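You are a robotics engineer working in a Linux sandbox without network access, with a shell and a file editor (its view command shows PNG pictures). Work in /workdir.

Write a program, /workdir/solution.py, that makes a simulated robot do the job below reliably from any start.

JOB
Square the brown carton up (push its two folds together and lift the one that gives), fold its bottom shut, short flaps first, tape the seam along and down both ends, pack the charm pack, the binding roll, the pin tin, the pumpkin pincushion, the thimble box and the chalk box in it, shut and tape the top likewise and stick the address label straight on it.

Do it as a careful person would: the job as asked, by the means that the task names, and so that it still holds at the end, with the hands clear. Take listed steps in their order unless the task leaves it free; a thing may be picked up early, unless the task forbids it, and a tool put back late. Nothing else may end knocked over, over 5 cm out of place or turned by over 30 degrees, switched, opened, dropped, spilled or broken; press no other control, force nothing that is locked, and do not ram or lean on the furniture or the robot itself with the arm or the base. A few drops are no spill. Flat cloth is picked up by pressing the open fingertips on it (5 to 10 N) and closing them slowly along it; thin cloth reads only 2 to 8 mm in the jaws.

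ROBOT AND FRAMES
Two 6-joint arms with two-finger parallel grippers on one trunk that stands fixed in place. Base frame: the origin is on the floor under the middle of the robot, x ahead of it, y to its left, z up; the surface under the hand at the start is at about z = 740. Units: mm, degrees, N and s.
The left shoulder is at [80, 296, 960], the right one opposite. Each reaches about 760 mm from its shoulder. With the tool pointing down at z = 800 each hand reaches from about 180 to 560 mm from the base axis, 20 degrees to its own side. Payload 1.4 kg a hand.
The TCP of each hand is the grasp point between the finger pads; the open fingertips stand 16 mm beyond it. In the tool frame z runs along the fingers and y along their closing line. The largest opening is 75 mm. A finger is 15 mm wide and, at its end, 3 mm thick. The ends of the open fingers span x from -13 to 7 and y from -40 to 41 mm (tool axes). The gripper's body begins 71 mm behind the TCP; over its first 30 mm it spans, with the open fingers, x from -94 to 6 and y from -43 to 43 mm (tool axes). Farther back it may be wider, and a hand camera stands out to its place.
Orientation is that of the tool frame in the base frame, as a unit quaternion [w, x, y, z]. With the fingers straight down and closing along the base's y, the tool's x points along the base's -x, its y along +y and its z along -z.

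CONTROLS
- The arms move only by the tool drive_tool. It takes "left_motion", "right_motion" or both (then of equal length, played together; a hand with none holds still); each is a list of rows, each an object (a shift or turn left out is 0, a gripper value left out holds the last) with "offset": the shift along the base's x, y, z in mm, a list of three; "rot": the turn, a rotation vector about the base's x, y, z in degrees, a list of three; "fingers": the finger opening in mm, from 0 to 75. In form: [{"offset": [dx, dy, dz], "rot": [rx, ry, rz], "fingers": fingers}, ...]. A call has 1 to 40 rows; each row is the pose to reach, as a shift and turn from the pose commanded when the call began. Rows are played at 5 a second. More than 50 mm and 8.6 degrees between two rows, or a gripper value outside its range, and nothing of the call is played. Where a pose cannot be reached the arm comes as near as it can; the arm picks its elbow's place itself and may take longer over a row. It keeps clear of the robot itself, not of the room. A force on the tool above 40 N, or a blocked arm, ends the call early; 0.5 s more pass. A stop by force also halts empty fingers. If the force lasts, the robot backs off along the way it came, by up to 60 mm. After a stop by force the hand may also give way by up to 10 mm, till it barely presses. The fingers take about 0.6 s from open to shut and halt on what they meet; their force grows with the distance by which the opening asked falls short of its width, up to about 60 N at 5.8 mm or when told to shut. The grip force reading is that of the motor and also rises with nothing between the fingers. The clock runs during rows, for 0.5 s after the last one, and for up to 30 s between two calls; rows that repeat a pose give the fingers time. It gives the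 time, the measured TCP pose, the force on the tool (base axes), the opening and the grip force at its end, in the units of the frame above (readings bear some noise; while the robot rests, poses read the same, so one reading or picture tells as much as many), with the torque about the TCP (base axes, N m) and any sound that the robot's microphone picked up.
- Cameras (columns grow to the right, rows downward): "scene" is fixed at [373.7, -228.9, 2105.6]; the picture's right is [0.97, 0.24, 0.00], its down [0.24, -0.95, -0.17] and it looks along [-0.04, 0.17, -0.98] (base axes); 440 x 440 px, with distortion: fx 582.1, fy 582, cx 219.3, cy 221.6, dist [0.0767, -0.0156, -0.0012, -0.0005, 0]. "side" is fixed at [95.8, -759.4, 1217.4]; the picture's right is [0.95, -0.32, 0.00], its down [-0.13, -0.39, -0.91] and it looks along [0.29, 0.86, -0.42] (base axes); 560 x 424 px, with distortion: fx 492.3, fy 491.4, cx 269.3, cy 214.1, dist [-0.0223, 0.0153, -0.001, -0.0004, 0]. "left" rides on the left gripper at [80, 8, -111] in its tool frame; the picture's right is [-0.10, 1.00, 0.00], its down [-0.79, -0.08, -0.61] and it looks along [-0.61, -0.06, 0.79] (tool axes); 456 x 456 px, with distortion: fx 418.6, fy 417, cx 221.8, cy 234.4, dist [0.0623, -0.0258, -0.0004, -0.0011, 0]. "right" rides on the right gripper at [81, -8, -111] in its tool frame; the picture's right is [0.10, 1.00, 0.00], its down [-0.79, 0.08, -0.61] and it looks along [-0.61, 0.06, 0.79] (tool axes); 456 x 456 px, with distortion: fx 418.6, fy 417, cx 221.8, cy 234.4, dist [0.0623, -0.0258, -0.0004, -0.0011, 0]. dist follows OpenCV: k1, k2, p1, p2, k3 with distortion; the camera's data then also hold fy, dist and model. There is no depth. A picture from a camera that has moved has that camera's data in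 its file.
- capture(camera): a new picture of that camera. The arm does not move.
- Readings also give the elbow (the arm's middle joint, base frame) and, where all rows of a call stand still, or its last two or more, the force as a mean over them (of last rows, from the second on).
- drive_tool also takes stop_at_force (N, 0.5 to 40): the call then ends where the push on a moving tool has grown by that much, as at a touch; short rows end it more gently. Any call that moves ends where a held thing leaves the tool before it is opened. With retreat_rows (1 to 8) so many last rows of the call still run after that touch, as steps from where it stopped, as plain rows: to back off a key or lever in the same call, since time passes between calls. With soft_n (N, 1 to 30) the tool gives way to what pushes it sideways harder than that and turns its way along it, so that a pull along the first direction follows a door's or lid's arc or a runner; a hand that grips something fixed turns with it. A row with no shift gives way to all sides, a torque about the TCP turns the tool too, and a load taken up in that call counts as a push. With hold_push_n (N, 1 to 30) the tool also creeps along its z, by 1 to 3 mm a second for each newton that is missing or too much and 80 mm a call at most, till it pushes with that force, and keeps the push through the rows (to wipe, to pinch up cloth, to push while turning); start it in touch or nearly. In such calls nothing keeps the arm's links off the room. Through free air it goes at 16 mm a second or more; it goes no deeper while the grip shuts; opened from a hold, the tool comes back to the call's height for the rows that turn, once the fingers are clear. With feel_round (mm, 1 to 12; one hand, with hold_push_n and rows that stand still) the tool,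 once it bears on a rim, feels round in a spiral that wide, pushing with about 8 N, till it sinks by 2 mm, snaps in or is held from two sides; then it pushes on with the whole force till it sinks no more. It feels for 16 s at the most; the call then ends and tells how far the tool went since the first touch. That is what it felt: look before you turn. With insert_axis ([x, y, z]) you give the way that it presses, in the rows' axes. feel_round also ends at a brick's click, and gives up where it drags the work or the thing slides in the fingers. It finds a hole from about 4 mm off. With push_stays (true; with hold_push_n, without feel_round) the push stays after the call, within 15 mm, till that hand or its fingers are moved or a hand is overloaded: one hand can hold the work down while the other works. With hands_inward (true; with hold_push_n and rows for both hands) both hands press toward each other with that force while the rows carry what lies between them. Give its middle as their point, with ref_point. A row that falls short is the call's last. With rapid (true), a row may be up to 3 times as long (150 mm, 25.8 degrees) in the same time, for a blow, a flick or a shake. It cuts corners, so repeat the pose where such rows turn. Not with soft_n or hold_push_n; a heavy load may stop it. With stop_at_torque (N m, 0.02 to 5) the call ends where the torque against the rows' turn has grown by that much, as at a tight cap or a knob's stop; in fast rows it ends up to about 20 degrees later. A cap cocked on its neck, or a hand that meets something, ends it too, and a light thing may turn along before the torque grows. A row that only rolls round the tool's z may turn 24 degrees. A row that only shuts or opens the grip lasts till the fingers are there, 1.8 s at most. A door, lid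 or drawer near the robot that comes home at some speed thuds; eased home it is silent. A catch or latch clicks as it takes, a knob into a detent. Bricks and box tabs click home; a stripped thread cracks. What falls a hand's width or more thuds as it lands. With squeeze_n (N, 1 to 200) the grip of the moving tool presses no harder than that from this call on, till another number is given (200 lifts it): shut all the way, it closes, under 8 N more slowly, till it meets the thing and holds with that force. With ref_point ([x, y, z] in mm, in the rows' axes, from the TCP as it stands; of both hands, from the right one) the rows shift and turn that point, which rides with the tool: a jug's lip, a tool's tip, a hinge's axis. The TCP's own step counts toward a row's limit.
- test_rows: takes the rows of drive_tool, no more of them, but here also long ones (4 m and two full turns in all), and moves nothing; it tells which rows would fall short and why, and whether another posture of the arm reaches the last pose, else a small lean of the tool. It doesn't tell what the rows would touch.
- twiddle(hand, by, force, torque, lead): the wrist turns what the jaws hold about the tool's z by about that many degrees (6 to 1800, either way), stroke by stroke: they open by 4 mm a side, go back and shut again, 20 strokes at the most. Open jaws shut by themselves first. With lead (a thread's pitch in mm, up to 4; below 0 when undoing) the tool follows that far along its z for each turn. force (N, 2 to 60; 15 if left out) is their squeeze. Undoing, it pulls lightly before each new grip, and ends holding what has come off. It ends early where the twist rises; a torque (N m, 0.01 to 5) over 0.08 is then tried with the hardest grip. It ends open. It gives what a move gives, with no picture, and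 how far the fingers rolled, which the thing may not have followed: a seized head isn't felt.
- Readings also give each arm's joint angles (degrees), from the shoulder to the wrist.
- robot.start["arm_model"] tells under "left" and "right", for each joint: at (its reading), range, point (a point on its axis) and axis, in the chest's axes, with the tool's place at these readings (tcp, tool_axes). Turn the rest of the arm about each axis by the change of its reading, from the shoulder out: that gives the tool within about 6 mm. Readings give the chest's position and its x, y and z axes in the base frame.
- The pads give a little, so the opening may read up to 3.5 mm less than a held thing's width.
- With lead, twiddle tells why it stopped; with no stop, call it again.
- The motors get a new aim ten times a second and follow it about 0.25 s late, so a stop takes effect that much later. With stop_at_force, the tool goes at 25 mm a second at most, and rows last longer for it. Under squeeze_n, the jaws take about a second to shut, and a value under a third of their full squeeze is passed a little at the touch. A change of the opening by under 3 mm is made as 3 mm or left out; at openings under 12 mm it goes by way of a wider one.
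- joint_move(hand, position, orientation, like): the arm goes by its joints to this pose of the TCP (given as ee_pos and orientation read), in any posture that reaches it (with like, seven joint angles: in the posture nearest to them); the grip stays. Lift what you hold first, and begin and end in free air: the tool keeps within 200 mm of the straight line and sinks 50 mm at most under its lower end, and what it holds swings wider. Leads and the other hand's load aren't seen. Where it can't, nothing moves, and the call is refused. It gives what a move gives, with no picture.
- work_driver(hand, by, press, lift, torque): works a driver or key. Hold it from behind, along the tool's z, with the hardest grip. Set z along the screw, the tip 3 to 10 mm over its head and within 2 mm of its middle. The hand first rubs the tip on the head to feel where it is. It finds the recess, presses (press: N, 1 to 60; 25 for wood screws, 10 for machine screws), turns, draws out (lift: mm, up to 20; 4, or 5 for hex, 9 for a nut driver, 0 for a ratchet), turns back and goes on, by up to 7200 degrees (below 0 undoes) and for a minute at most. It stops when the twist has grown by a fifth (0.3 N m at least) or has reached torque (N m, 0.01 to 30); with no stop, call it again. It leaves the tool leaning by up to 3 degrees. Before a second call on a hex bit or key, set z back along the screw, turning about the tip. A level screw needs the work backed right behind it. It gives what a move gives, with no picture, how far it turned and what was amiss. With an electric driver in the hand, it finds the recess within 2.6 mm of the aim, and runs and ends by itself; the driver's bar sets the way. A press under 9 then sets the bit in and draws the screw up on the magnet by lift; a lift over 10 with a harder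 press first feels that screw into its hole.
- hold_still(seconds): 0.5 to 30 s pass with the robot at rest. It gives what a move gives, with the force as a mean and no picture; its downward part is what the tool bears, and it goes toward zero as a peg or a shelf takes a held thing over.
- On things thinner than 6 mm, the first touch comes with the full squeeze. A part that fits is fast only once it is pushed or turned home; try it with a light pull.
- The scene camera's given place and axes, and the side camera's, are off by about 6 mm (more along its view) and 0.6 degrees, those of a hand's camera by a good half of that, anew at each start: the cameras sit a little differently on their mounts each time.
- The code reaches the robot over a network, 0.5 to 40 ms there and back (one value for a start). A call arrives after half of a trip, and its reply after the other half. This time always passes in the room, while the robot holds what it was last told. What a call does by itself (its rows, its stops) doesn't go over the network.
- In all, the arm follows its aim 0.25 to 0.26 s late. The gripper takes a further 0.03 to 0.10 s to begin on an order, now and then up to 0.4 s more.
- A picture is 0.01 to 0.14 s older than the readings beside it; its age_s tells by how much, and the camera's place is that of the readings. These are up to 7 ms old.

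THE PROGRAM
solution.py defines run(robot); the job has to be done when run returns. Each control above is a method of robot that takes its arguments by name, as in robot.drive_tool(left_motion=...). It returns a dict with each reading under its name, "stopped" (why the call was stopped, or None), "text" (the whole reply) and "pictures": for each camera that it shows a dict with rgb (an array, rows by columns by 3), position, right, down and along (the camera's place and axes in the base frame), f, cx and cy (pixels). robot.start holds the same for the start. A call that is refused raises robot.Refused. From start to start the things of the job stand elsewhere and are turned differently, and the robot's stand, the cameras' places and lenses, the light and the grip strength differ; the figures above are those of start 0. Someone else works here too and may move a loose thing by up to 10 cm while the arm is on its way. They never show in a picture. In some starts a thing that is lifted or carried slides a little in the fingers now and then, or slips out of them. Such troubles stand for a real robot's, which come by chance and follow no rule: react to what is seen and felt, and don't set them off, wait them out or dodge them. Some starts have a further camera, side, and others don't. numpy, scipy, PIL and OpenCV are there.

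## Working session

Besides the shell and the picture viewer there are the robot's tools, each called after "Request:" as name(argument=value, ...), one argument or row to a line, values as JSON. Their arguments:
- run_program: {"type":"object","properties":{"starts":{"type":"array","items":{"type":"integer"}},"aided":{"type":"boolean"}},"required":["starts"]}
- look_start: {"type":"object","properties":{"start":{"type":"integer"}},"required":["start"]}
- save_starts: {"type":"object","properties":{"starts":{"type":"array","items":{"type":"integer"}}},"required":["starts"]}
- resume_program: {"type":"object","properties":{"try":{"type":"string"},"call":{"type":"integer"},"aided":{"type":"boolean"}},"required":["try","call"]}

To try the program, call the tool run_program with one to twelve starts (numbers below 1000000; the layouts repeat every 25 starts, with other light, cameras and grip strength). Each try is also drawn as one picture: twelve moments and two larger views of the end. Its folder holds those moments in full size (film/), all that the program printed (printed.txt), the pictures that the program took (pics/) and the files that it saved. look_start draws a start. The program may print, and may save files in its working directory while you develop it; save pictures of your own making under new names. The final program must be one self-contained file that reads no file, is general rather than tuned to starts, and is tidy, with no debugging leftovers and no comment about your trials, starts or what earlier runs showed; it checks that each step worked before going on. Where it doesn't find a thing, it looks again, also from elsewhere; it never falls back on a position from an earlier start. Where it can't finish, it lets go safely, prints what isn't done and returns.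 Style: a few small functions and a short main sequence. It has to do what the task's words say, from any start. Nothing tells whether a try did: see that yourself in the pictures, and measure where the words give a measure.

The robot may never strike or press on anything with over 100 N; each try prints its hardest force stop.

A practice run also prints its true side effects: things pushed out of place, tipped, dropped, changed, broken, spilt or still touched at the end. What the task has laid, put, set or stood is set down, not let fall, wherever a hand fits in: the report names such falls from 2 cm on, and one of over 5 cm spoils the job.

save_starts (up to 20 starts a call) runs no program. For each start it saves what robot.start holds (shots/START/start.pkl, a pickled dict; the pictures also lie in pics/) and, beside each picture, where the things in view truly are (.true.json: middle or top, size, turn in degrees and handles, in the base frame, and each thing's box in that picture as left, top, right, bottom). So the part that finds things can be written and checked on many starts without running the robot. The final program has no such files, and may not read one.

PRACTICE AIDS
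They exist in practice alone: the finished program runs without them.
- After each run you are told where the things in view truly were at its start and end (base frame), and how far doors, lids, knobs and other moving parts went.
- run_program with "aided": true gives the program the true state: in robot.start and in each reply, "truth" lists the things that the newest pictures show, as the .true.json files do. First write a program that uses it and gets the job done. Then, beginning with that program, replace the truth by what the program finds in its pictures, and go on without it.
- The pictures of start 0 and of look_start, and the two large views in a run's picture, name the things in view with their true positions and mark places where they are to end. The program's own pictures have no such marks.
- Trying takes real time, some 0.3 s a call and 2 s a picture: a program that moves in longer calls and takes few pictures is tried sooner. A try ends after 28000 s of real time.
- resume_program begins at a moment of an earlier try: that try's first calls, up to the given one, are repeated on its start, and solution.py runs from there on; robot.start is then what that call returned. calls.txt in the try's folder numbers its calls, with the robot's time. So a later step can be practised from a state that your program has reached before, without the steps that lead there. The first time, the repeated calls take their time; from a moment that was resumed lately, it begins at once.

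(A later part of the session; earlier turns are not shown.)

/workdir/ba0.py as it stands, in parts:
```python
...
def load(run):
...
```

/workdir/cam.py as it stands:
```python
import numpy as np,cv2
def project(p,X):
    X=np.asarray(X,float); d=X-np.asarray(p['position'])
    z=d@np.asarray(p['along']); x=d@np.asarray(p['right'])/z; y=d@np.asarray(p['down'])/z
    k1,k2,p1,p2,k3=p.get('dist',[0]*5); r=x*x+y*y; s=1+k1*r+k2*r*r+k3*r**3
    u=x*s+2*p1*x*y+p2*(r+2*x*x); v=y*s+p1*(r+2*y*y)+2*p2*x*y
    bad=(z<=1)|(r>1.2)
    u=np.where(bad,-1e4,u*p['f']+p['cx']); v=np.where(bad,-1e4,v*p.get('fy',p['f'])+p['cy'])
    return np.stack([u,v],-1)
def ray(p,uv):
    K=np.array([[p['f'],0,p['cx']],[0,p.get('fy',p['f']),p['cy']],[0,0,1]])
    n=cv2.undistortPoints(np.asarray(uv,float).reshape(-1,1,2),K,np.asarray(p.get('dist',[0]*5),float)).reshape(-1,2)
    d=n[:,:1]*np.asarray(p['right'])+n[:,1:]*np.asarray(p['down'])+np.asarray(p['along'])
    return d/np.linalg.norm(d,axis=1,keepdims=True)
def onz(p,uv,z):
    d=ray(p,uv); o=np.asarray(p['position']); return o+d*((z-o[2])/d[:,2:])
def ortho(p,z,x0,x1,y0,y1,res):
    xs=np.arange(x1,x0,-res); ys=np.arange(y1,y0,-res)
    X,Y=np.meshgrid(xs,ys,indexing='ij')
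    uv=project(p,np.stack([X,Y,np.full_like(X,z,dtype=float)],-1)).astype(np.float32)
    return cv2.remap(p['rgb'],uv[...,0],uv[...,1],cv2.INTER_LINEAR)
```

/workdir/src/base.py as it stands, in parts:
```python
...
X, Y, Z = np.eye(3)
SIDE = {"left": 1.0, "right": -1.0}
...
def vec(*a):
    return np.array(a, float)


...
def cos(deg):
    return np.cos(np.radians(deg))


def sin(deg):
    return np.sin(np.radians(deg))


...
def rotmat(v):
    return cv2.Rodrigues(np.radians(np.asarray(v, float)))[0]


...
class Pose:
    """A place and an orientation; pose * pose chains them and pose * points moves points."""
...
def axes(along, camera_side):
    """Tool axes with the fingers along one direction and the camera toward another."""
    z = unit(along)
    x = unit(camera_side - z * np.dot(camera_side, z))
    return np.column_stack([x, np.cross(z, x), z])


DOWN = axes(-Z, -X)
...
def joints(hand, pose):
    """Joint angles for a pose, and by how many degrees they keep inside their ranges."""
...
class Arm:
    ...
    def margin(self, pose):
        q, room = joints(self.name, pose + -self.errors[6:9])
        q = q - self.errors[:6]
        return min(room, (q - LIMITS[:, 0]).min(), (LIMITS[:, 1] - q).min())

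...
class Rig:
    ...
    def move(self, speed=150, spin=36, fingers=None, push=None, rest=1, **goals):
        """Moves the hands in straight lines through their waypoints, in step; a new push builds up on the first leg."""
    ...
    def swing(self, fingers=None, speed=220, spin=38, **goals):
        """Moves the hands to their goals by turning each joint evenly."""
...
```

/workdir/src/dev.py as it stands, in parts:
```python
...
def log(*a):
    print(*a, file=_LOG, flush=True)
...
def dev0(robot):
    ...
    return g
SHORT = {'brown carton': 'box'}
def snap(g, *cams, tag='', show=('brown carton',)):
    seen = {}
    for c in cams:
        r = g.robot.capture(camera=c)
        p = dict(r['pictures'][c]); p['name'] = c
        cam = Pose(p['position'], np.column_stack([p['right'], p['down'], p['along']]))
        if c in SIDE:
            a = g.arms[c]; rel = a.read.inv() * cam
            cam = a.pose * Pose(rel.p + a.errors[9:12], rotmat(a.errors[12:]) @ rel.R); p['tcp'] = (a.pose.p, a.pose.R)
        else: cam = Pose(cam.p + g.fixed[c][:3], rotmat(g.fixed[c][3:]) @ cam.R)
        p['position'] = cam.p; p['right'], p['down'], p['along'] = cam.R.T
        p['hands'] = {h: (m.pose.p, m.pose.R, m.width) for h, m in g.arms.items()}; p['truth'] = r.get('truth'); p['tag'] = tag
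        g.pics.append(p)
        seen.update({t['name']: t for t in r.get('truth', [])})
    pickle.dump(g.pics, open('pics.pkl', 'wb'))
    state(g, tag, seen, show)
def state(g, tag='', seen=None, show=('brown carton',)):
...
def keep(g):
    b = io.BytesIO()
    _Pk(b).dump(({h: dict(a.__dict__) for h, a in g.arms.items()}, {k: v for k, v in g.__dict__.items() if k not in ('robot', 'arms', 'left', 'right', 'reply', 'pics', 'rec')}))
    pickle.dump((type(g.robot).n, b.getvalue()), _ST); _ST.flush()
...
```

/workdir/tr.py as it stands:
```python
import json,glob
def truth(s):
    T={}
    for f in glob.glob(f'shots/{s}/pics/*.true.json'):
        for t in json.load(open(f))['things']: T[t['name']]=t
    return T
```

View /workdir/v/a.png

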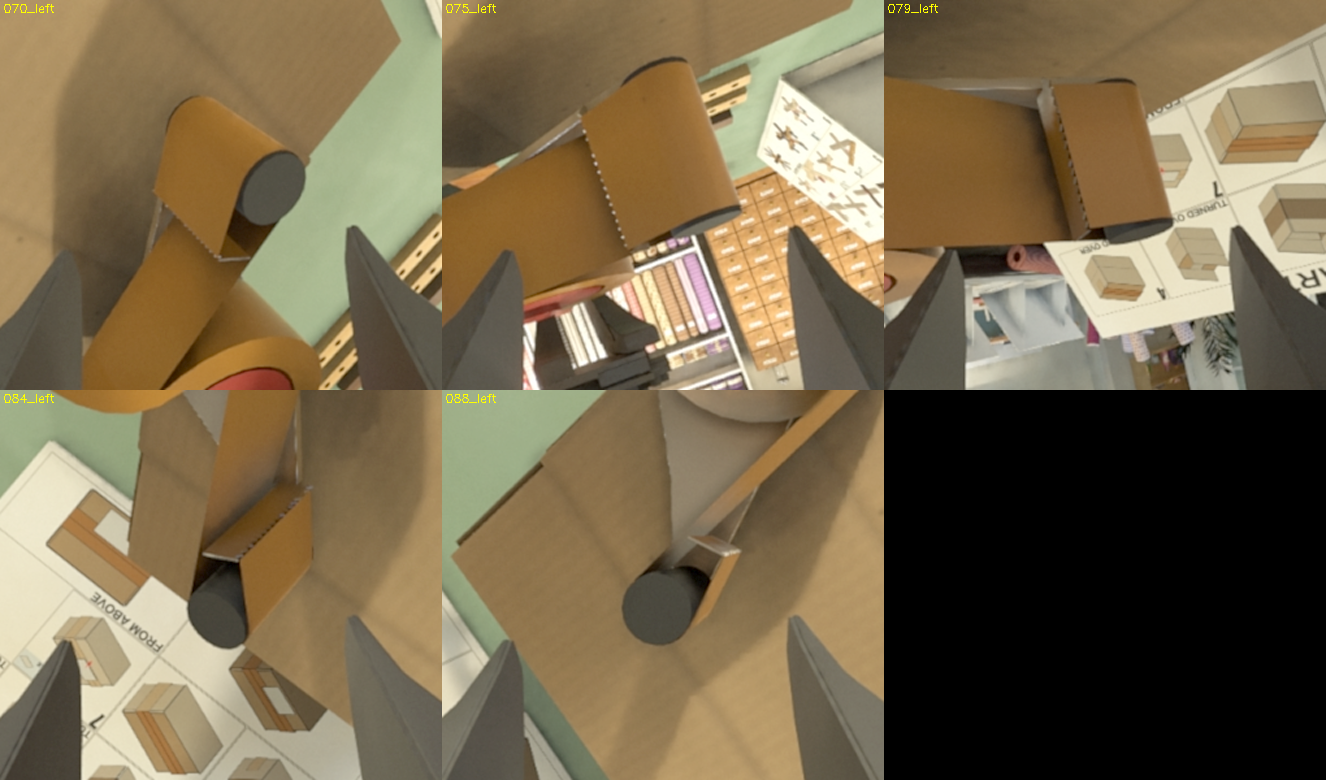

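```bash
cd /workdir
cat > lay.py <<'E'
import pickle,numpy as np,cv2
from cam import *
from tr import *
o=[]
for s in range(25):
    p=pickle.load(open(f'shots/{s}/start.pkl','rb'))['pictures']['scene']
    r=3.6
    im=ortho(p,750,0,900,-750,450,r)[:,:,::-1].copy(); im=(255*(im/255)**.7).astype('uint8')
    T=truth(s)
    for n,t in T.items():
        if 'size' in t and 'centre' in t:
            c=np.array(t['centre'][:2]);a=np.radians(t['yaw']);u=np.array([np.cos(a),np.sin(a)]);v=np.array([-u[1],u[0]]);w,h=np.array(t['size'][:2])/2
            P=[c+u*i*w+v*j*h for i,j in((1,1),(1,-1),(-1,-1),(-1,1))]
            if n=='brown carton':P=[c+u*i+v*j*121 for i,j in((240,1),(240,-1),(-100,-1),(-100,1))]
            cv2.polylines(im,[np.array([[(450-q[1])/r,(900-q[0])/r] for q in P]).round().astype(int)],1,(0,255,255))
    for y in(300,-300):cv2.circle(im,(int((450-y)/r),int(840/r)),4,(0,0,255),-1)
    cv2.putText(im,str(s),(2,14),0,.5,(255,255,255),2);o.append(im)
cv2.imwrite('v/a.png',np.vstack([np.hstack(o[i:i+5]) for i in range(0,25,5)]))
E
python3 lay.py
```

```text
(no output)
```

View /workdir/v/a.png

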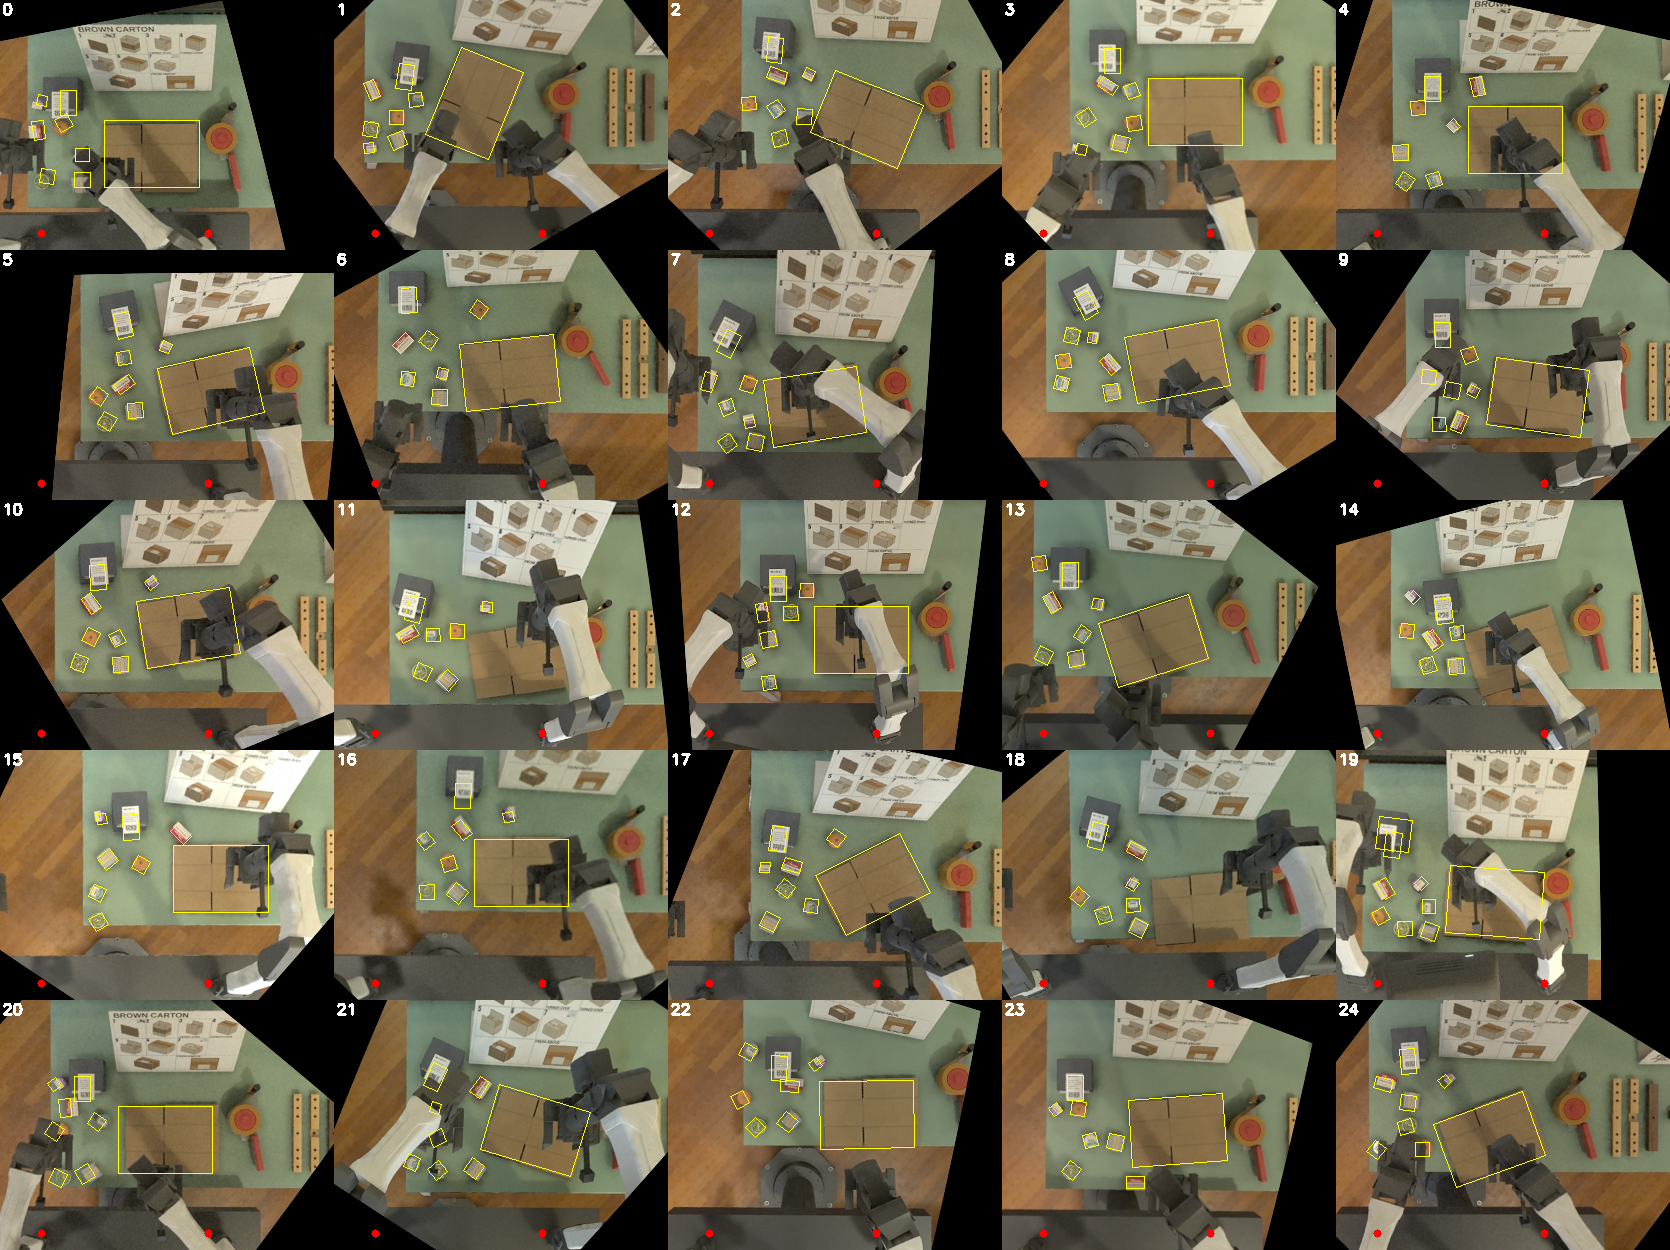

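```bash
cd /workdir && cat > exp/f1.py <<'E'

def tip(p, R): return Pose(p - R @ vec(0,0,16), R)
def run(robot):
    g = dev0(robot)
    box = Pose((352,-25.5,813), rotmat(-3*Z))
    def turn(c, yaw, p): return Pose(c, rotmat(yaw*Z) @ rotmat(p*Y))
    def hands(K, out=0):
        o={}
        for h,s in SIDE.items():
            d=rotmat(8*Y)@X
            o[h]=K*tip(vec(-15,s*(104+out),10), axes(cos(50)*d - s*sin(50)*Y, -s*Y))
        return o
    def way(*L): return {h:[l[h] for l in L] for h in SIDE}
    K0=turn(box.p,-3,0)
    for p in (0,45,90): log([ (g.arms[h].margin(v), joints(h,v)[0]) for h,v in hands(turn((380,-40,900),0,p)).items()])
    g.move(right=g.right.goal+vec(0,-100,20))
    g.swing(**hands(K0+120*Z,70), fingers=dict(left=60,right=60))
    g.move(**way(hands(K0,30),hands(K0,4))); snap(g,'side',tag='beside')
    F={h:-s*4*Y for h,s in SIDE.items()}
    g.move(**hands(K0),push=F,speed=20); state(g,'clamped')
    g.move(**hands(K0+80*Z),push=F,speed=80); snap(g,'side',tag='lifted')
    g.move(**way(*[hands(turn((352+p/3,-25-p/6,895),-3+p/30,p)) for p in range(15,91,15)]),push=F); snap(g,'side',tag='turned')
    K1=turn((382,-40,860),0,90)
    g.move(**hands(K1),push=F,speed=40); state(g,'down')
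    g.move(**way(hands(K1),hands(K1,40)),speed=40); snap(g,'side',tag='free')
    keep(g)
E
./mk exp/f1.py @012:33
```

```text
runs/012_start0
```

Request:
resume_program(
  try="012_start0",
  call=33,
  aided=true,
)

```text
start 0: the program ran to its end; ended at 125 s after 12 calls; force stops 0; side effects: none; picture: runs/016_start0/film.png
truly, at the start (base frame, mm): brown carton middle [348.0, -25.0, 742.0], turned -90.0 degrees; charm pack middle [253.0, 155.0, 752.0], turned -90.0 degrees; brown carton inside top [303.0, -25.0, 813.0], turned -90.0 degrees; binding roll middle [266.0, 282.0, 759.0], turned 173.0 degrees; pin tin middle [343.0, 155.0, 750.0], turned -90.0 degrees; pumpkin pincushion middle [458.0, 222.0, 756.0], turned -61.0 degrees; thimble box middle [541.0, 300.0, 756.0], turned -100.0 degrees; chalk box middle [433.0, 312.0, 750.0], turned -172.0 degrees; address label middle [531.0, 205.0, 815.0], turned -90.0 degrees; brown carton left bottom flap middle [266.0, 5.0, 748.0], turned to 0.0 degrees (shut 90.0, open 0.0); brown carton front bottom flap middle [262.0, -25.0, 742.0], turned to 0.0 degrees (shut 90.0, open 0.0); brown carton left wall middle [348.0, 5.0, 748.0], turned to 2.0 degrees (shut 90.0, open 0.0); brown carton back bottom flap middle [262.0, -165.0, 751.0], turned to 0.0 degrees (shut 90.0, open 0.0); brown carton left top flap middle [430.0, 5.0, 748.0], turned to 0.0 degrees (shut 90.0, open 0.0); brown carton back wall middle [348.0, -165.0, 751.0], turned to 178.0 degrees (shut 90.0, open 0.0); brown carton front top flap middle [434.0, -25.0, 742.0], turned to 0.0 degrees (shut 90.0, open 0.0)
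truly, at the end (base frame, mm): brown carton middle [352.0, -23.0, 742.0], turned -93.0 degrees; charm pack middle [253.0, 161.0, 752.0], turned -90.0 degrees; binding roll middle [266.0, 282.0, 759.0], turned 173.0 degrees; pin tin middle [343.0, 155.0, 750.0], turned -90.0 degrees; pumpkin pincushion middle [458.0, 222.0, 756.0], turned -61.0 degrees; thimble box middle [541.0, 300.0, 756.0], turned -100.0 degrees; chalk box middle [433.0, 312.0, 750.0], turned -172.0 degrees; address label middle [531.0, 205.0, 815.0], turned -90.0 degrees; brown carton right top flap middle [430.0, -131.0, 813.0], turned to -0.0 degrees (shut 90.0, open 0.0); brown carton left wall middle [356.0, 76.0, 814.0], turned to 87.7 degrees (shut 90.0, open 0.0); brown carton right wall middle [347.0, -127.0, 814.0], turned to 87.7 degrees (shut 90.0, open 0.0); brown carton left top flap middle [439.0, 72.0, 814.0], turned to 1.3 degrees (shut 90.0, open 0.0); brown carton left bottom flap middle [274.0, 79.0, 814.0], turned to 1.0 degrees (shut 90.0, open 0.0); brown carton back wall middle [352.0, -28.0, 885.0], turned to 92.3 degrees (shut 90.0, open 0.0); brown carton back top flap middle [438.0, -32.0, 885.0], turned to 0.0 degrees (shut 90.0, open 0.0); brown carton right bottom flap middle [265.0, -124.0, 813.0], turned to -0.0 degrees (shut 90.0, open 0.0)
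truly, parts that move: brown carton left bottom flap turns from 90 (shut) to 0 (open) degrees: 0 at the start, 0 to 1 on the way, 1 at the end; brown carton front bottom flap turns from 90 (shut) to 0 (open) degrees: 0 at the start, 0 to 0 on the way, 0 at the end; brown carton left wall turns from 90 (shut) to 0 (open) degrees: 2 at the start, 2 to 87.7 on the way, 87.7 at the end; brown carton back bottom flap turns from 90 (shut) to 0 (open) degrees: 0 at the start, 0 to 0 on the way, 0 at the end; brown carton left top flap turns from 90 (shut) to 0 (open) degrees: 0 at the start, 0 to 1.3 on the way, 1.3 at the end; brown carton back wall turns from 90 (shut) to 0 (open) degrees: 178 at the start, 92.3 to 178 on the way, 92.3 at the end; brown carton front top flap turns from 90 (shut) to 0 (open) degrees: 0 at the start, 0 to 0 on the way, 0 at the end; brown carton back top flap turns from 90 (shut) to 0 (open) degrees: 0 at the start, 0 to 0 on the way, 0 at the end
```

```bash
cd /workdir && ./lg && ./crop '*side' 140 40 360 320 1.1 2
```

```text
runs/016_start0/
[(np.float64(-20.76823828544056), array([ 17. ,  32.9, 161.9, -98.6,  56.9,  92.8])), (np.float64(-9.277328343533384), array([ -3.1,  31.7, 164.2, -97.3,  37. ,  89.3]))]
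[(np.float64(11.818587422120629), array([ 14.3,   6.9, 145. , -19.6,  49.7, 105. ])), (np.float64(28.514071393926656), array([ -2.6,   5.5, 143. ,  -2.9,  38.5,  86.7]))]
[(np.float64(8.9962930942622), array([ 11.3,  23.5, 111.4,  39.5,  39.8, 107.6])), (np.float64(28.46608574718573), array([ -2. ,  26.3, 107.6,  56.5,  40.3,  86.9]))]
  #36 drive_tool None ['left hand out of reach, approached as far as the arm can: row 1 (row 1: joint 4 at its end (1 is at the shoulder); short by 28.0 mm and 1.0 degrees)', 'right hand out of reach, approached as far as the arm can: row 1 (row 1: joint 4 at its end (1 is at the shoulder); short by 11.0 mm and 1.0 degrees)']
#37 beside l [337 164 946] e[ 1 10 26] F[1 0 0] w60 | r [ 316 -206  927] e[-2 -4  7] F[ 2 -2  3] w61 
       carton[352 -23 742] y-93 t0 BB=0 BW=92 LB=1 LT=1 LW=87 RB=0 RT=0 RW=87
  #38 drive_tool None ['left hand out of reach, approached as far as the arm can: row 3 (row 3: joint 4 at its end (1 is at the shoulder); short by 6.0 mm and 1.0 degrees)', 'right hand out of reach, approached as far as the arm can: row 3 (row 3: joint 4 at its end (1 is at the shoulder); short by 6.0 mm and 1.0 degrees)']
#38 clamped l [335 159 943] e[-1 12 32] F[0 1 4] w60 | r [ 316 -202  920] e[-1 -6  9] F[ 0 -2  2] w61 
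       carton[352 -23 742] y-93 t0 BB=0 BW=92 LB=1 LT=1 LW=87 RB=0 RT=0 RW=87
  #39 drive_tool None ['left hand out of reach, approached as far as the arm can: row 2 (row 2: joint 4 at its end (1 is at the shoulder); short by 11.0 mm and 1.0 degrees)', 'right hand out of reach, approached as far as the arm can: row 2 (row 2: joint 4 at its end (1 is at the shoulder); short by 7.0 mm and 1.0 degrees)']
#40 lifted l [334 147 942] e[ 0 21 34] F[0 0 0] w60 | r [ 317 -184  922] e[ -2 -10  13] F[ 0 -2  2] w61 
       carton[352 -23 742] y-93 t0 BB=0 BW=92 LB=1 LT=1 LW=87 RB=0 RT=0 RW=87
#42 turned l [394  90 963] e[ 0 13 42] F[-1  0  0] w60 | r [ 394 -160  944] e[ 1 -4 24] F[-4  2  0] w61 
       carton[352 -23 742] y-93 t0 BB=0 BT=0 BW=92 LT=1 LW=87 RB=0 RT=0 RW=87
#43 down l [395  89 929] e[ 1 13 44] F[-2  0  0] w60 | r [ 395 -160  910] e[ 1 -4 24] F[0 0 1] w61 
       carton[352 -23 742] y-93 t0 BT=0 BW=92 LB=1 LT=1 LW=87 RB=0 RT=0 RW=87
#45 free l [395 136 922] e[ 2 20 37] F[-1 -1  0] w60 | r [ 396 -208  903] e[  3 -12  17] F[-1  0  0] w61 
       carton[352 -23 742] y-93 t0 BT=0 BW=92 LB=1 LT=1 LW=87 RB=0 RT=0 RW=87
```

View /workdir/v/a.png

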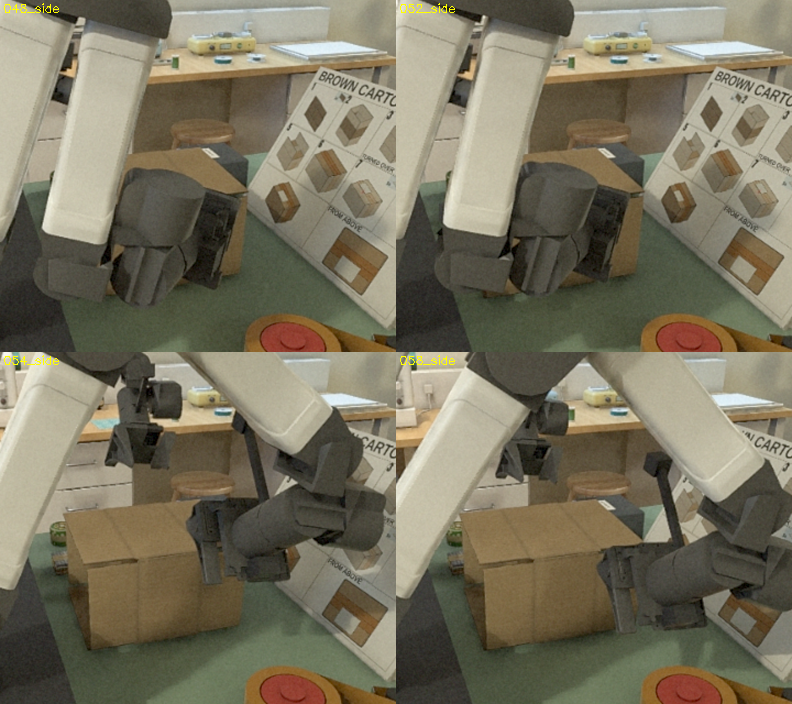

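```bash
cd /workdir && cat > pl1.py <<'E'
exec(open('src/base.py').read())
np.set_printoptions(precision=0,suppress=True)
def tip(p, R): return Pose(p - R @ vec(0,0,16), R)
def m(h,c,yaw,p0,b,z0,z1):
    s=SIDE[h]; o=[]
    for p,z in((0,z0),(0,z0+70),(45,900),(90,z1+50),(90,z1)):
        K=Pose((c[0],c[1],z),rotmat(yaw*Z)@rotmat((p+p0)*Y))
        o.append(joints(h,K*tip(vec(0,s*104,0),axes(cos(b)*X-s*sin(b)*Y,-s*Y)))[1])
    return min(o)
for c in((350,-30),(380,-60),(480,-60),(340,-160),(400,-160),(480,-160),(340,-270),(400,-270),(480,-270)):
    best=[]
    for yaw in range(-50,20,10):
        r={h:max((round(m(h,c,yaw,p0,b,830,830)),p0,b) for p0 in range(0,70,5) for b in range(20,80,10)) for h in SIDE}
        best.append((min(r['left'][0],r['right'][0]),yaw,r))
    print(c,max(best,key=lambda b:b[0]),[b[0] for b in best])
E
python3 pl1.py
```

```text
(350, -30) (13, -10, {'left': (18, 30, 60), 'right': (13, 60, 60)}) [-52, -46, -24, -6, 13, 11, -5]
(380, -60) (17, -10, {'left': (17, 35, 70), 'right': (18, 50, 70)}) [-53, -33, -13, 5, 17, 5, -9]
(480, -60) (17, -10, {'left': (17, 10, 70), 'right': (20, 30, 60)}) [-117, -82, -45, -4, 17, 11, -3]
(340, -160) (14, -30, {'left': (14, 5, 70), 'right': (14, 65, 70)}) [-39, -5, 14, 14, 1, -13, -28]
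(400, -160) (16, -20, {'left': (19, 15, 60), 'right': (16, 35, 60)}) [-88, -50, -4, 16, 6, -8, -22]
(480, -160) (9, -10, {'left': (9, 10, 50), 'right': (12, 15, 60)}) [-156, -118, -78, -18, 9, -3, -16]
(340, -270) (13, -30, {'left': (13, 0, 60), 'right': (14, 25, 50)}) [-105, -54, 13, 1, -11, -24, -38]
(400, -270) (4, -20, {'left': (4, 5, 50), 'right': (11, 15, 50)}) [-149, -106, -35, 4, -7, -19, -32]
(480, -270) (-5, -10, {'left': (-5, 0, 50), 'right': (1, 10, 30)}) [-212, -173, -116, -34, -5, -15, -27]
```

```bash
cd /workdir && cat > pl1.py <<'E'
exec(open('src/base.py').read())
import itertools,functools
np.set_printoptions(precision=0,suppress=True)
def tip(p, R): return Pose(p - R @ vec(0,0,16), R)
@functools.cache
def m1(c,yaw,p,t,z,bank=0):
    K=Pose((c[0],c[1],z),rotmat(yaw*Z)@rotmat(-bank*X)@rotmat(p*Y))
    P=K*tip(vec(0,-104,0),axes(sin(t)*X+cos(t)*Y,-X))
    low=min((P*np.array([(-98,50,-42),(-98,-50,-42),(104,-8,-113),(6,55,-42),(6,-55,-42),(-44,0,-173)]))[:,2]-[0,0,0,0,0,35])
    return min(joints('right',P)[1],low-790)
def m(c,yaw,p,z,banks=(0,)): return max((round(m1(c,yaw,p,t,z,b)),t,b) for t in range(-25,46,10) for b in banks)
for c in((350,-30),(380,-60),(480,-60),(340,-160),(400,-160),(480,-160),(340,-270),(400,-270),(480,-270)):
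  for A,z0,z1 in((90,830,870),(180,850,805)):
    best=[]
    for yaw in range(-40,31,10):
        best.append(max((min(x[0] for x in r),yaw,p0,d,r) for p0 in range(0,360,15) for d in(1,-1) for r in [[m(c,yaw,p0,z0)]+[m(c,yaw,p0+d*A*k//4,910,(0,15)) for k in(1,2,3)]+[m(c,yaw,p0+d*A,z1)]]))
    print(c,A,max(best),[b[0] for b in best])
E
python3 pl1.py
```

```text
(350, -30) 90 (6, 0, 315, 1, [(6, -25, 0), (19, 25, 15), (22, 25, 15), (28, 25, 15), (15, 45, 0)]) [-4, 0, 4, 6, 6, 2, 0, 0]
(350, -30) 180 (-10, 10, 45, -1, [(5, 45, 0), (25, 35, 15), (11, 5, 15), (25, -25, 15), (-10, -25, 0)]) [-33, -20, -13, -13, -10, -10, -13, -25]
(380, -60) 90 (6, -10, 315, 1, [(6, -25, 0), (16, 15, 15), (21, 15, 15), (24, 15, 15), (11, 45, 0)]) [-2, 1, 4, 6, 2, 0, 0, -2]
(380, -60) 180 (-10, 10, 45, -1, [(5, 45, 0), (23, 45, 15), (-9, 5, 15), (16, -25, 15), (-10, -25, 0)]) [-25, -15, -13, -10, -10, -10, -23, -30]
(480, -60) 90 (15, -20, 225, 1, [(15, -25, 0), (51, -25, 15), (45, -25, 15), (37, -25, 15), (15, -25, 0)]) [10, 10, 15, 9, 6, 6, -10, -30]
(480, -60) 180 (-10, 10, 45, 1, [(5, 45, 0), (8, 45, 0), (-10, -15, 15), (1, -25, 0), (-10, -25, 0)]) [-10, -10, -10, -10, -10, -10, -36, -47]
(340, -160) 90 (12, -30, 90, 1, [(12, 45, 0), (30, 35, 0), (20, 15, 0), (12, 5, 0), (13, 5, 0)]) [4, 12, 6, 0, 0, 0, 0, -7]
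(340, -160) 180 (-10, -20, 45, 1, [(2, 45, 0), (37, 45, 0), (17, 5, 15), (-3, 15, 15), (-10, -25, 0)]) [-13, -13, -10, -13, -15, -21, -23, -26]
(400, -160) 90 (6, -20, 315, 1, [(6, -25, 0), (16, -5, 15), (20, 25, 15), (26, 25, 15), (12, 45, 0)]) [1, 4, 6, 2, 0, 0, -2, -29]
(400, -160) 180 (-10, -10, 45, 1, [(5, 45, 0), (30, 45, 0), (9, -5, 15), (-7, 5, 15), (-10, -25, 0)]) [-13, -13, -10, -10, -19, -25, -33, -40]
(480, -160) 90 (13, -30, 225, 1, [(13, -25, 0), (45, -25, 15), (43, -25, 15), (35, -25, 15), (16, -25, 0)]) [10, 13, 2, 1, 2, 3, -22, -52]
(480, -160) 180 (-10, -10, 45, 1, [(5, 45, 0), (26, 45, 0), (12, -5, 15), (-7, -15, 0), (-10, -25, 0)]) [-12, -10, -10, -10, -15, -34, -52, -59]
(340, -270) 90 (6, -40, 315, 1, [(6, -25, 0), (10, 15, 15), (14, 15, 15), (21, 25, 15), (11, 35, 0)]) [6, 0, 0, 0, 0, -2, -11, -22]
(340, -270) 180 (-13, -30, 270, 1, [(-13, -25, 0), (-6, -15, 15), (14, 15, 15), (33, 35, 15), (-13, 45, 0)]) [-13, -13, -19, -19, -23, -23, -28, -40]
(400, -270) 90 (6, -40, 315, 1, [(6, -25, 0), (15, -5, 15), (15, 25, 15), (22, 25, 15), (11, 35, 0)]) [6, 2, 0, 0, -2, -15, -31, -45]
(400, -270) 180 (-10, -40, 45, 1, [(5, 45, 0), (36, 45, 0), (22, 5, 15), (-4, 15, 15), (-10, -25, 0)]) [-10, -11, -16, -23, -28, -35, -41, -54]
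(480, -270) 90 (11, -40, 225, 1, [(13, -25, 0), (42, -25, 15), (40, -25, 15), (27, -15, 15), (11, -15, 0)]) [11, 2, 0, 1, -1, -23, -62, -79]
(480, -270) 180 (-10, -30, 45, 1, [(5, 45, 0), (34, 45, 0), (16, 5, 15), (-6, -25, 15), (-10, -25, 0)]) [-10, -10, -12, -24, -34, -52, -61, -90]
```

```bash
cd /workdir && cat > exp/f1.py <<'E'

def tip(p, R): return Pose(p - R @ vec(0,0,16), R)
def run(robot):
    g = dev0(robot)
    box = Pose((352,-25.5,813), rotmat(-3*Z))
    def hands(c, yaw, p, out=0):
        K=Pose(c, rotmat(yaw*Z) @ rotmat(p*Y)); d=rotmat(45*Y)@X
        return dict(right=K*tip(vec(-15,-(104+out),15), axes(cos(55)*d + sin(55)*Y, Y)), left=tip(K*vec(-15,102+out,15), axes(vec(.3,-1,-.7),-X)))
    def way(*L): return {h:[l[h] for l in L] for h in SIDE}
    c=box.p
    g.move(right=g.right.goal+vec(0,-100,20))
    g.swing(**hands(c+120*Z,-3,0,70), fingers=dict(left=0,right=60))
    g.move(**way(hands(c,-3,0,30),hands(c,-3,0,4))); snap(g,'side',tag='beside')
    F={h:-s*5*Y for h,s in SIDE.items()}
    g.move(**hands(c,-3,0),push=F,speed=20); state(g,'clamped')
    g.move(**hands(c+80*Z,-3,0),push=F,speed=80); snap(g,'side',tag='lifted')
    g.move(**way(*[hands((352+p/3,-25-p/6,895),-3+p/30,p) for p in range(15,91,15)]),push=F); snap(g,'side',tag='turned')
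    c=(382,-40,860)
    g.move(**hands(c,0,90),push=F,speed=40); state(g,'down')
    g.move(**way(hands(c,0,90),hands(c,0,90,40)),speed=40); snap(g,'side',tag='free')
    keep(g)
E
./mk exp/f1.py @012:33
```

```text
runs/012_start0
```

Request:
resume_program(
  try="012_start0",
  call=33,
  aided=true,
)

```text
start 0: the program ran to its end; ended at 126 s after 12 calls; force stops 0; side effects: none; picture: runs/017_start0/film.png
truly, at the start (base frame, mm): brown carton middle [348.0, -25.0, 742.0], turned -90.0 degrees; charm pack middle [253.0, 155.0, 752.0], turned -90.0 degrees; brown carton inside top [303.0, -25.0, 813.0], turned -90.0 degrees; binding roll middle [266.0, 282.0, 759.0], turned 173.0 degrees; pin tin middle [343.0, 155.0, 750.0], turned -90.0 degrees; pumpkin pincushion middle [458.0, 222.0, 756.0], turned -61.0 degrees; thimble box middle [541.0, 300.0, 756.0], turned -100.0 degrees; chalk box middle [433.0, 312.0, 750.0], turned -172.0 degrees; address label middle [531.0, 205.0, 815.0], turned -90.0 degrees; brown carton left bottom flap middle [266.0, 5.0, 748.0], turned to 0.0 degrees (shut 90.0, open 0.0); brown carton front bottom flap middle [262.0, -25.0, 742.0], turned to 0.0 degrees (shut 90.0, open 0.0); brown carton left wall middle [348.0, 5.0, 748.0], turned to 2.0 degrees (shut 90.0, open 0.0); brown carton back bottom flap middle [262.0, -165.0, 751.0], turned to 0.0 degrees (shut 90.0, open 0.0); brown carton left top flap middle [430.0, 5.0, 748.0], turned to 0.0 degrees (shut 90.0, open 0.0); brown carton back wall middle [348.0, -165.0, 751.0], turned to 178.0 degrees (shut 90.0, open 0.0); brown carton front top flap middle [434.0, -25.0, 742.0], turned to 0.0 degrees (shut 90.0, open 0.0)
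truly, at the end (base frame, mm): brown carton middle [321.0, -58.0, 861.0], turned -53.0 degrees; charm pack middle [253.0, 161.0, 752.0], turned -90.0 degrees; brown carton inside top [378.0, -15.0, 906.0], turned -53.0 degrees; binding roll middle [266.0, 282.0, 759.0], turned 173.0 degrees; pin tin middle [343.0, 155.0, 750.0], turned -90.0 degrees; pumpkin pincushion middle [458.0, 222.0, 756.0], turned -61.0 degrees; thimble box middle [541.0, 300.0, 756.0], turned -100.0 degrees; chalk box middle [433.0, 312.0, 750.0], turned -172.0 degrees; address label middle [531.0, 205.0, 815.0], turned -90.0 degrees; brown carton right wall middle [452.0, -124.0, 861.0], turned to 64.2 degrees (shut 90.0, open 0.0); brown carton left wall middle [329.0, 38.0, 861.0], turned to 64.2 degrees (shut 90.0, open 0.0); brown carton right bottom flap middle [451.0, -123.0, 944.0], turned to 1.4 degrees (shut 90.0, open 0.0); brown carton left bottom flap middle [330.0, 38.0, 944.0], turned to 1.0 degrees (shut 90.0, open 0.0); brown carton right top flap middle [452.0, -124.0, 779.0], turned to 0.0 degrees (shut 90.0, open 0.0); brown carton left top flap middle [330.0, 38.0, 779.0], turned to 1.3 degrees (shut 90.0, open 0.0); brown carton back wall middle [461.0, -28.0, 861.0], turned to 115.8 degrees (shut 90.0, open 0.0)
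truly, parts that move: brown carton left bottom flap turns from 90 (shut) to 0 (open) degrees: 0 at the start, 0 to 1 on the way, 1 at the end; brown carton front bottom flap turns from 90 (shut) to 0 (open) degrees: 0 at the start, 0 to 0.1 on the way, 0.1 at the end; brown carton left wall turns from 90 (shut) to 0 (open) degrees: 2 at the start, 2 to 87.9 on the way, 64.2 at the end; brown carton back bottom flap turns from 90 (shut) to 0 (open) degrees: 0 at the start, 0 to 0 on the way, -0 at the end; brown carton left top flap turns from 90 (shut) to 0 (open) degrees: 0 at the start, 0 to 1.3 on the way, 1.3 at the end; brown carton back wall turns from 90 (shut) to 0 (open) degrees: 178 at the start, 92.1 to 178 on the way, 115.8 at the end; brown carton front top flap turns from 90 (shut) to 0 (open) degrees: 0 at the start, 0 to 0 on the way, 0 at the end; brown carton back top flap turns from 90 (shut) to 0 (open) degrees: 0 at the start, 0 to 0 on the way, 0 at the end
```

```bash
cd /workdir && ./lg && ./crop '*side' 140 40 360 320 1 4
```

```text
runs/017_start0/
#37 beside l [340  94 837] e[2 0 0] F[0 0 1] w0 | r [ 324 -146  833] e[ 0  0 -1] F[ 0 -1  2] w61 
       carton[352 -23 742] y-92 t0 BB=0 BW=92 LB=1 LT=1 LW=87 RB=0 RT=0 RW=87
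#38 clamped l [340  93 837] e[2 3 1] F[1 9 0] w0 | r [ 326 -145  834] e[ 2 -3  0] F[ 0 -8 -1] w61 
       carton[352 -22 742] y-92 t0 BB=0 BW=92 LB=1 LT=1 LW=87 RB=0 RT=0 RW=87
#40 lifted l [341  94 912] e[ 2  4 -5] F[ 0  6 -2] w0 | r [ 325 -143  914] e[ 0 -2 -1] F[ 1 -5 -1] w61 
       carton[291 -19 825] y-91 t44 BW=92 LB=1 LT=1 LW=87 RB=0 RT=0 RW=87
  #41 drive_tool None ['right hand out of reach, approached as far as the arm can: row 17 (row 17: joint 4 at its end (1 is at the shoulder); short by 4.0 mm and 4.0 degrees)']
#42 turned l [385  67 927] e[-6 -9  7] F[-1  2  2] w0 | r [ 396 -145  926] e[-3 12  8] F[-1  0 -1] w61 
       carton[315 -52 861] y-53 t90 BB=0 BW=118 FB=0 LB=1 LW=61 RB=1 RW=61
#43 down l [388  64 894] e[ -5 -11  10] F[-1  0  0] w0 | r [ 401 -145  889] e[-3 12  8] F[ 0 -1  1] w61 
       carton[320 -54 861] y-51 t90 BW=120 LB=1 LT=1 LW=59 RB=1 RT=0 RW=59
  #44 drive_tool None ['right hand out of reach, approached as far as the arm can: row 3 (row 3: joint 4 at its end (1 is at the shoulder); short by 9.0 mm and 0.0 degrees)']
#45 free l [393  83 883] e[ 0  0 -1] F[0 0 0] w0 | r [ 399 -153  882] e[-5 12  1] F[-4  1  0] w61 
       carton[321 -58 861] y-53 t90 BW=115 LB=1 LT=1 LW=64 RB=1 RT=0 RW=64
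```

View /workdir/v/a.png

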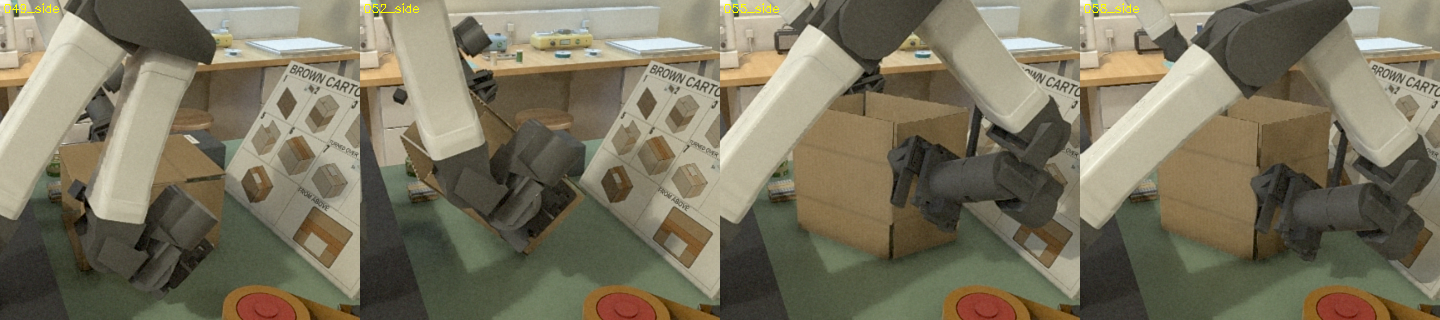

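```bash
cd /workdir && cat > exp/f1.py <<'E'

def tip(p, R): return Pose(p - R @ vec(0,0,16), R)
def way(*L): return {h:[l[h] for l in L] for h in SIDE}
def run(robot):
    g = dev0(robot)
    def hands(c, yaw, half, lean=1.3):
        K=Pose(c, rotmat(yaw*Z))
        return {h:K*tip(s*half*Y, axes(vec(0,-s*lean,-1),-X)) for h,s in SIDE.items()}
    c=vec(319,-23.5,813)
    g.move(right=g.right.goal+vec(0,-100,20))
    g.swing(**hands(c+120*Z,-3,170), fingers=dict(left=0,right=0))
    g.move(**way(hands(c,-3,130),hands(c,-3,108)))
    F={h:-s*4*Y for h,s in SIDE.items()}
    g.move(**hands(c,-3,104),push=F,speed=20); state(g,'clamped')
    for a in (40,55,70,90):
        g.move(**hands(vec(475-172*cos(a)-(a-25)*1.2,-30,741+175*sin(a)),-3,104),push=F,speed=60); state(g,'a%d'%a)
    g.move(**hands((380,-40,925),0,104),push=F,speed=40,rest=5); snap(g,'side',tag='hang')
    c=(380,-40,893)
    g.move(**hands(c,0,104),push=F,speed=40); state(g,'down')
    g.move(**way(hands(c,0,104),hands(c,0,140)),speed=40); snap(g,'side',tag='free')
    def flap(a,r=55): return hands((380,-40,908+r*cos(a)+4*sin(a)),0,100-r*sin(a)+4*cos(a),.7)
    g.move(**flap(-25))
    for a in (0,20,-20,40,-10,65,0,90,20,115,50,135,60):
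        b=getattr(g,'a',-25); g.a=a
        g.move(**way(*[flap(x) for x in np.linspace(b,a,5)[1:]]),speed=50); state(g,'f%d'%a)
        if a==135: snap(g,'side')
    snap(g,'side')
    keep(g)
E
./mk exp/f1.py @012:33
```

```text
runs/012_start0
```

Request:
resume_program(
  try="012_start0",
  call=33,
  aided=true,
)

```text
start 0: the program ran to its end; ended at 159 s after 29 calls; force stops 0; side effects: none; picture: runs/018_start0/film.png
truly, at the start (base frame, mm): brown carton middle [348.0, -25.0, 742.0], turned -90.0 degrees; charm pack middle [253.0, 155.0, 752.0], turned -90.0 degrees; brown carton inside top [303.0, -25.0, 813.0], turned -90.0 degrees; binding roll middle [266.0, 282.0, 759.0], turned 173.0 degrees; pin tin middle [343.0, 155.0, 750.0], turned -90.0 degrees; pumpkin pincushion middle [458.0, 222.0, 756.0], turned -61.0 degrees; thimble box middle [541.0, 300.0, 756.0], turned -100.0 degrees; chalk box middle [433.0, 312.0, 750.0], turned -172.0 degrees; address label middle [531.0, 205.0, 815.0], turned -90.0 degrees; brown carton left bottom flap middle [266.0, 5.0, 748.0], turned to 0.0 degrees (shut 90.0, open 0.0); brown carton front bottom flap middle [262.0, -25.0, 742.0], turned to 0.0 degrees (shut 90.0, open 0.0); brown carton left wall middle [348.0, 5.0, 748.0], turned to 2.0 degrees (shut 90.0, open 0.0); brown carton back bottom flap middle [262.0, -165.0, 751.0], turned to 0.0 degrees (shut 90.0, open 0.0); brown carton left top flap middle [430.0, 5.0, 748.0], turned to 0.0 degrees (shut 90.0, open 0.0); brown carton back wall middle [348.0, -165.0, 751.0], turned to 178.0 degrees (shut 90.0, open 0.0); brown carton front top flap middle [434.0, -25.0, 742.0], turned to 0.0 degrees (shut 90.0, open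 0.0)
truly, at the end (base frame, mm): brown carton middle [364.0, 17.0, 742.0], turned -93.0 degrees; charm pack middle [253.0, 161.0, 752.0], turned -90.0 degrees; binding roll middle [266.0, 282.0, 759.0], turned 173.0 degrees; pin tin middle [343.0, 155.0, 750.0], turned -90.0 degrees; pumpkin pincushion middle [458.0, 222.0, 756.0], turned -61.0 degrees; thimble box middle [541.0, 300.0, 756.0], turned -100.0 degrees; chalk box middle [433.0, 312.0, 750.0], turned -172.0 degrees; address label middle [531.0, 205.0, 815.0], turned -90.0 degrees; brown carton back wall middle [361.0, -23.0, 880.0], turned to 106.7 degrees (shut 90.0, open 0.0); brown carton back top flap middle [448.0, -28.0, 880.0], turned to 0.0 degrees (shut 90.0, open 0.0); brown carton back bottom flap middle [275.0, -18.0, 880.0], turned to 0.0 degrees (shut 90.0, open 0.0); brown carton right wall middle [357.0, -105.0, 810.0], turned to 73.3 degrees (shut 90.0, open 0.0); brown carton right top flap middle [439.0, -109.0, 810.0], turned to -0.0 degrees (shut 90.0, open 0.0); brown carton left wall middle [368.0, 98.0, 811.0], turned to 73.3 degrees (shut 90.0, open 0.0); brown carton left top flap middle [450.0, 93.0, 811.0], turned to 1.3 degrees (shut 90.0, open 0.0); brown carton right bottom flap middle [275.0, -100.0, 810.0], turned to -0.0 degrees (shut 90.0, open 0.0)
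truly, parts that move: brown carton left bottom flap turns from 90 (shut) to 0 (open) degrees: 0 at the start, 0 to 1 on the way, 1 at the end; brown carton front bottom flap turns from 90 (shut) to 0 (open) degrees: 0 at the start, 0 to 0 on the way, 0 at the end; brown carton left wall turns from 90 (shut) to 0 (open) degrees: 2 at the start, 2 to 87.7 on the way, 73.3 at the end; brown carton back bottom flap turns from 90 (shut) to 0 (open) degrees: 0 at the start, 0 to 0 on the way, 0 at the end; brown carton left top flap turns from 90 (shut) to 0 (open) degrees: 0 at the start, 0 to 1.3 on the way, 1.3 at the end; brown carton back wall turns from 90 (shut) to 0 (open) degrees: 178 at the start, 92.3 to 178 on the way, 106.7 at the end; brown carton front top flap turns from 90 (shut) to 0 (open) degrees: 0 at the start, 0 to 0 on the way, 0 at the end; brown carton back top flap turns from 90 (shut) to 0 (open) degrees: 0 at the start, 0 to 0 on the way, 0 at the end
```

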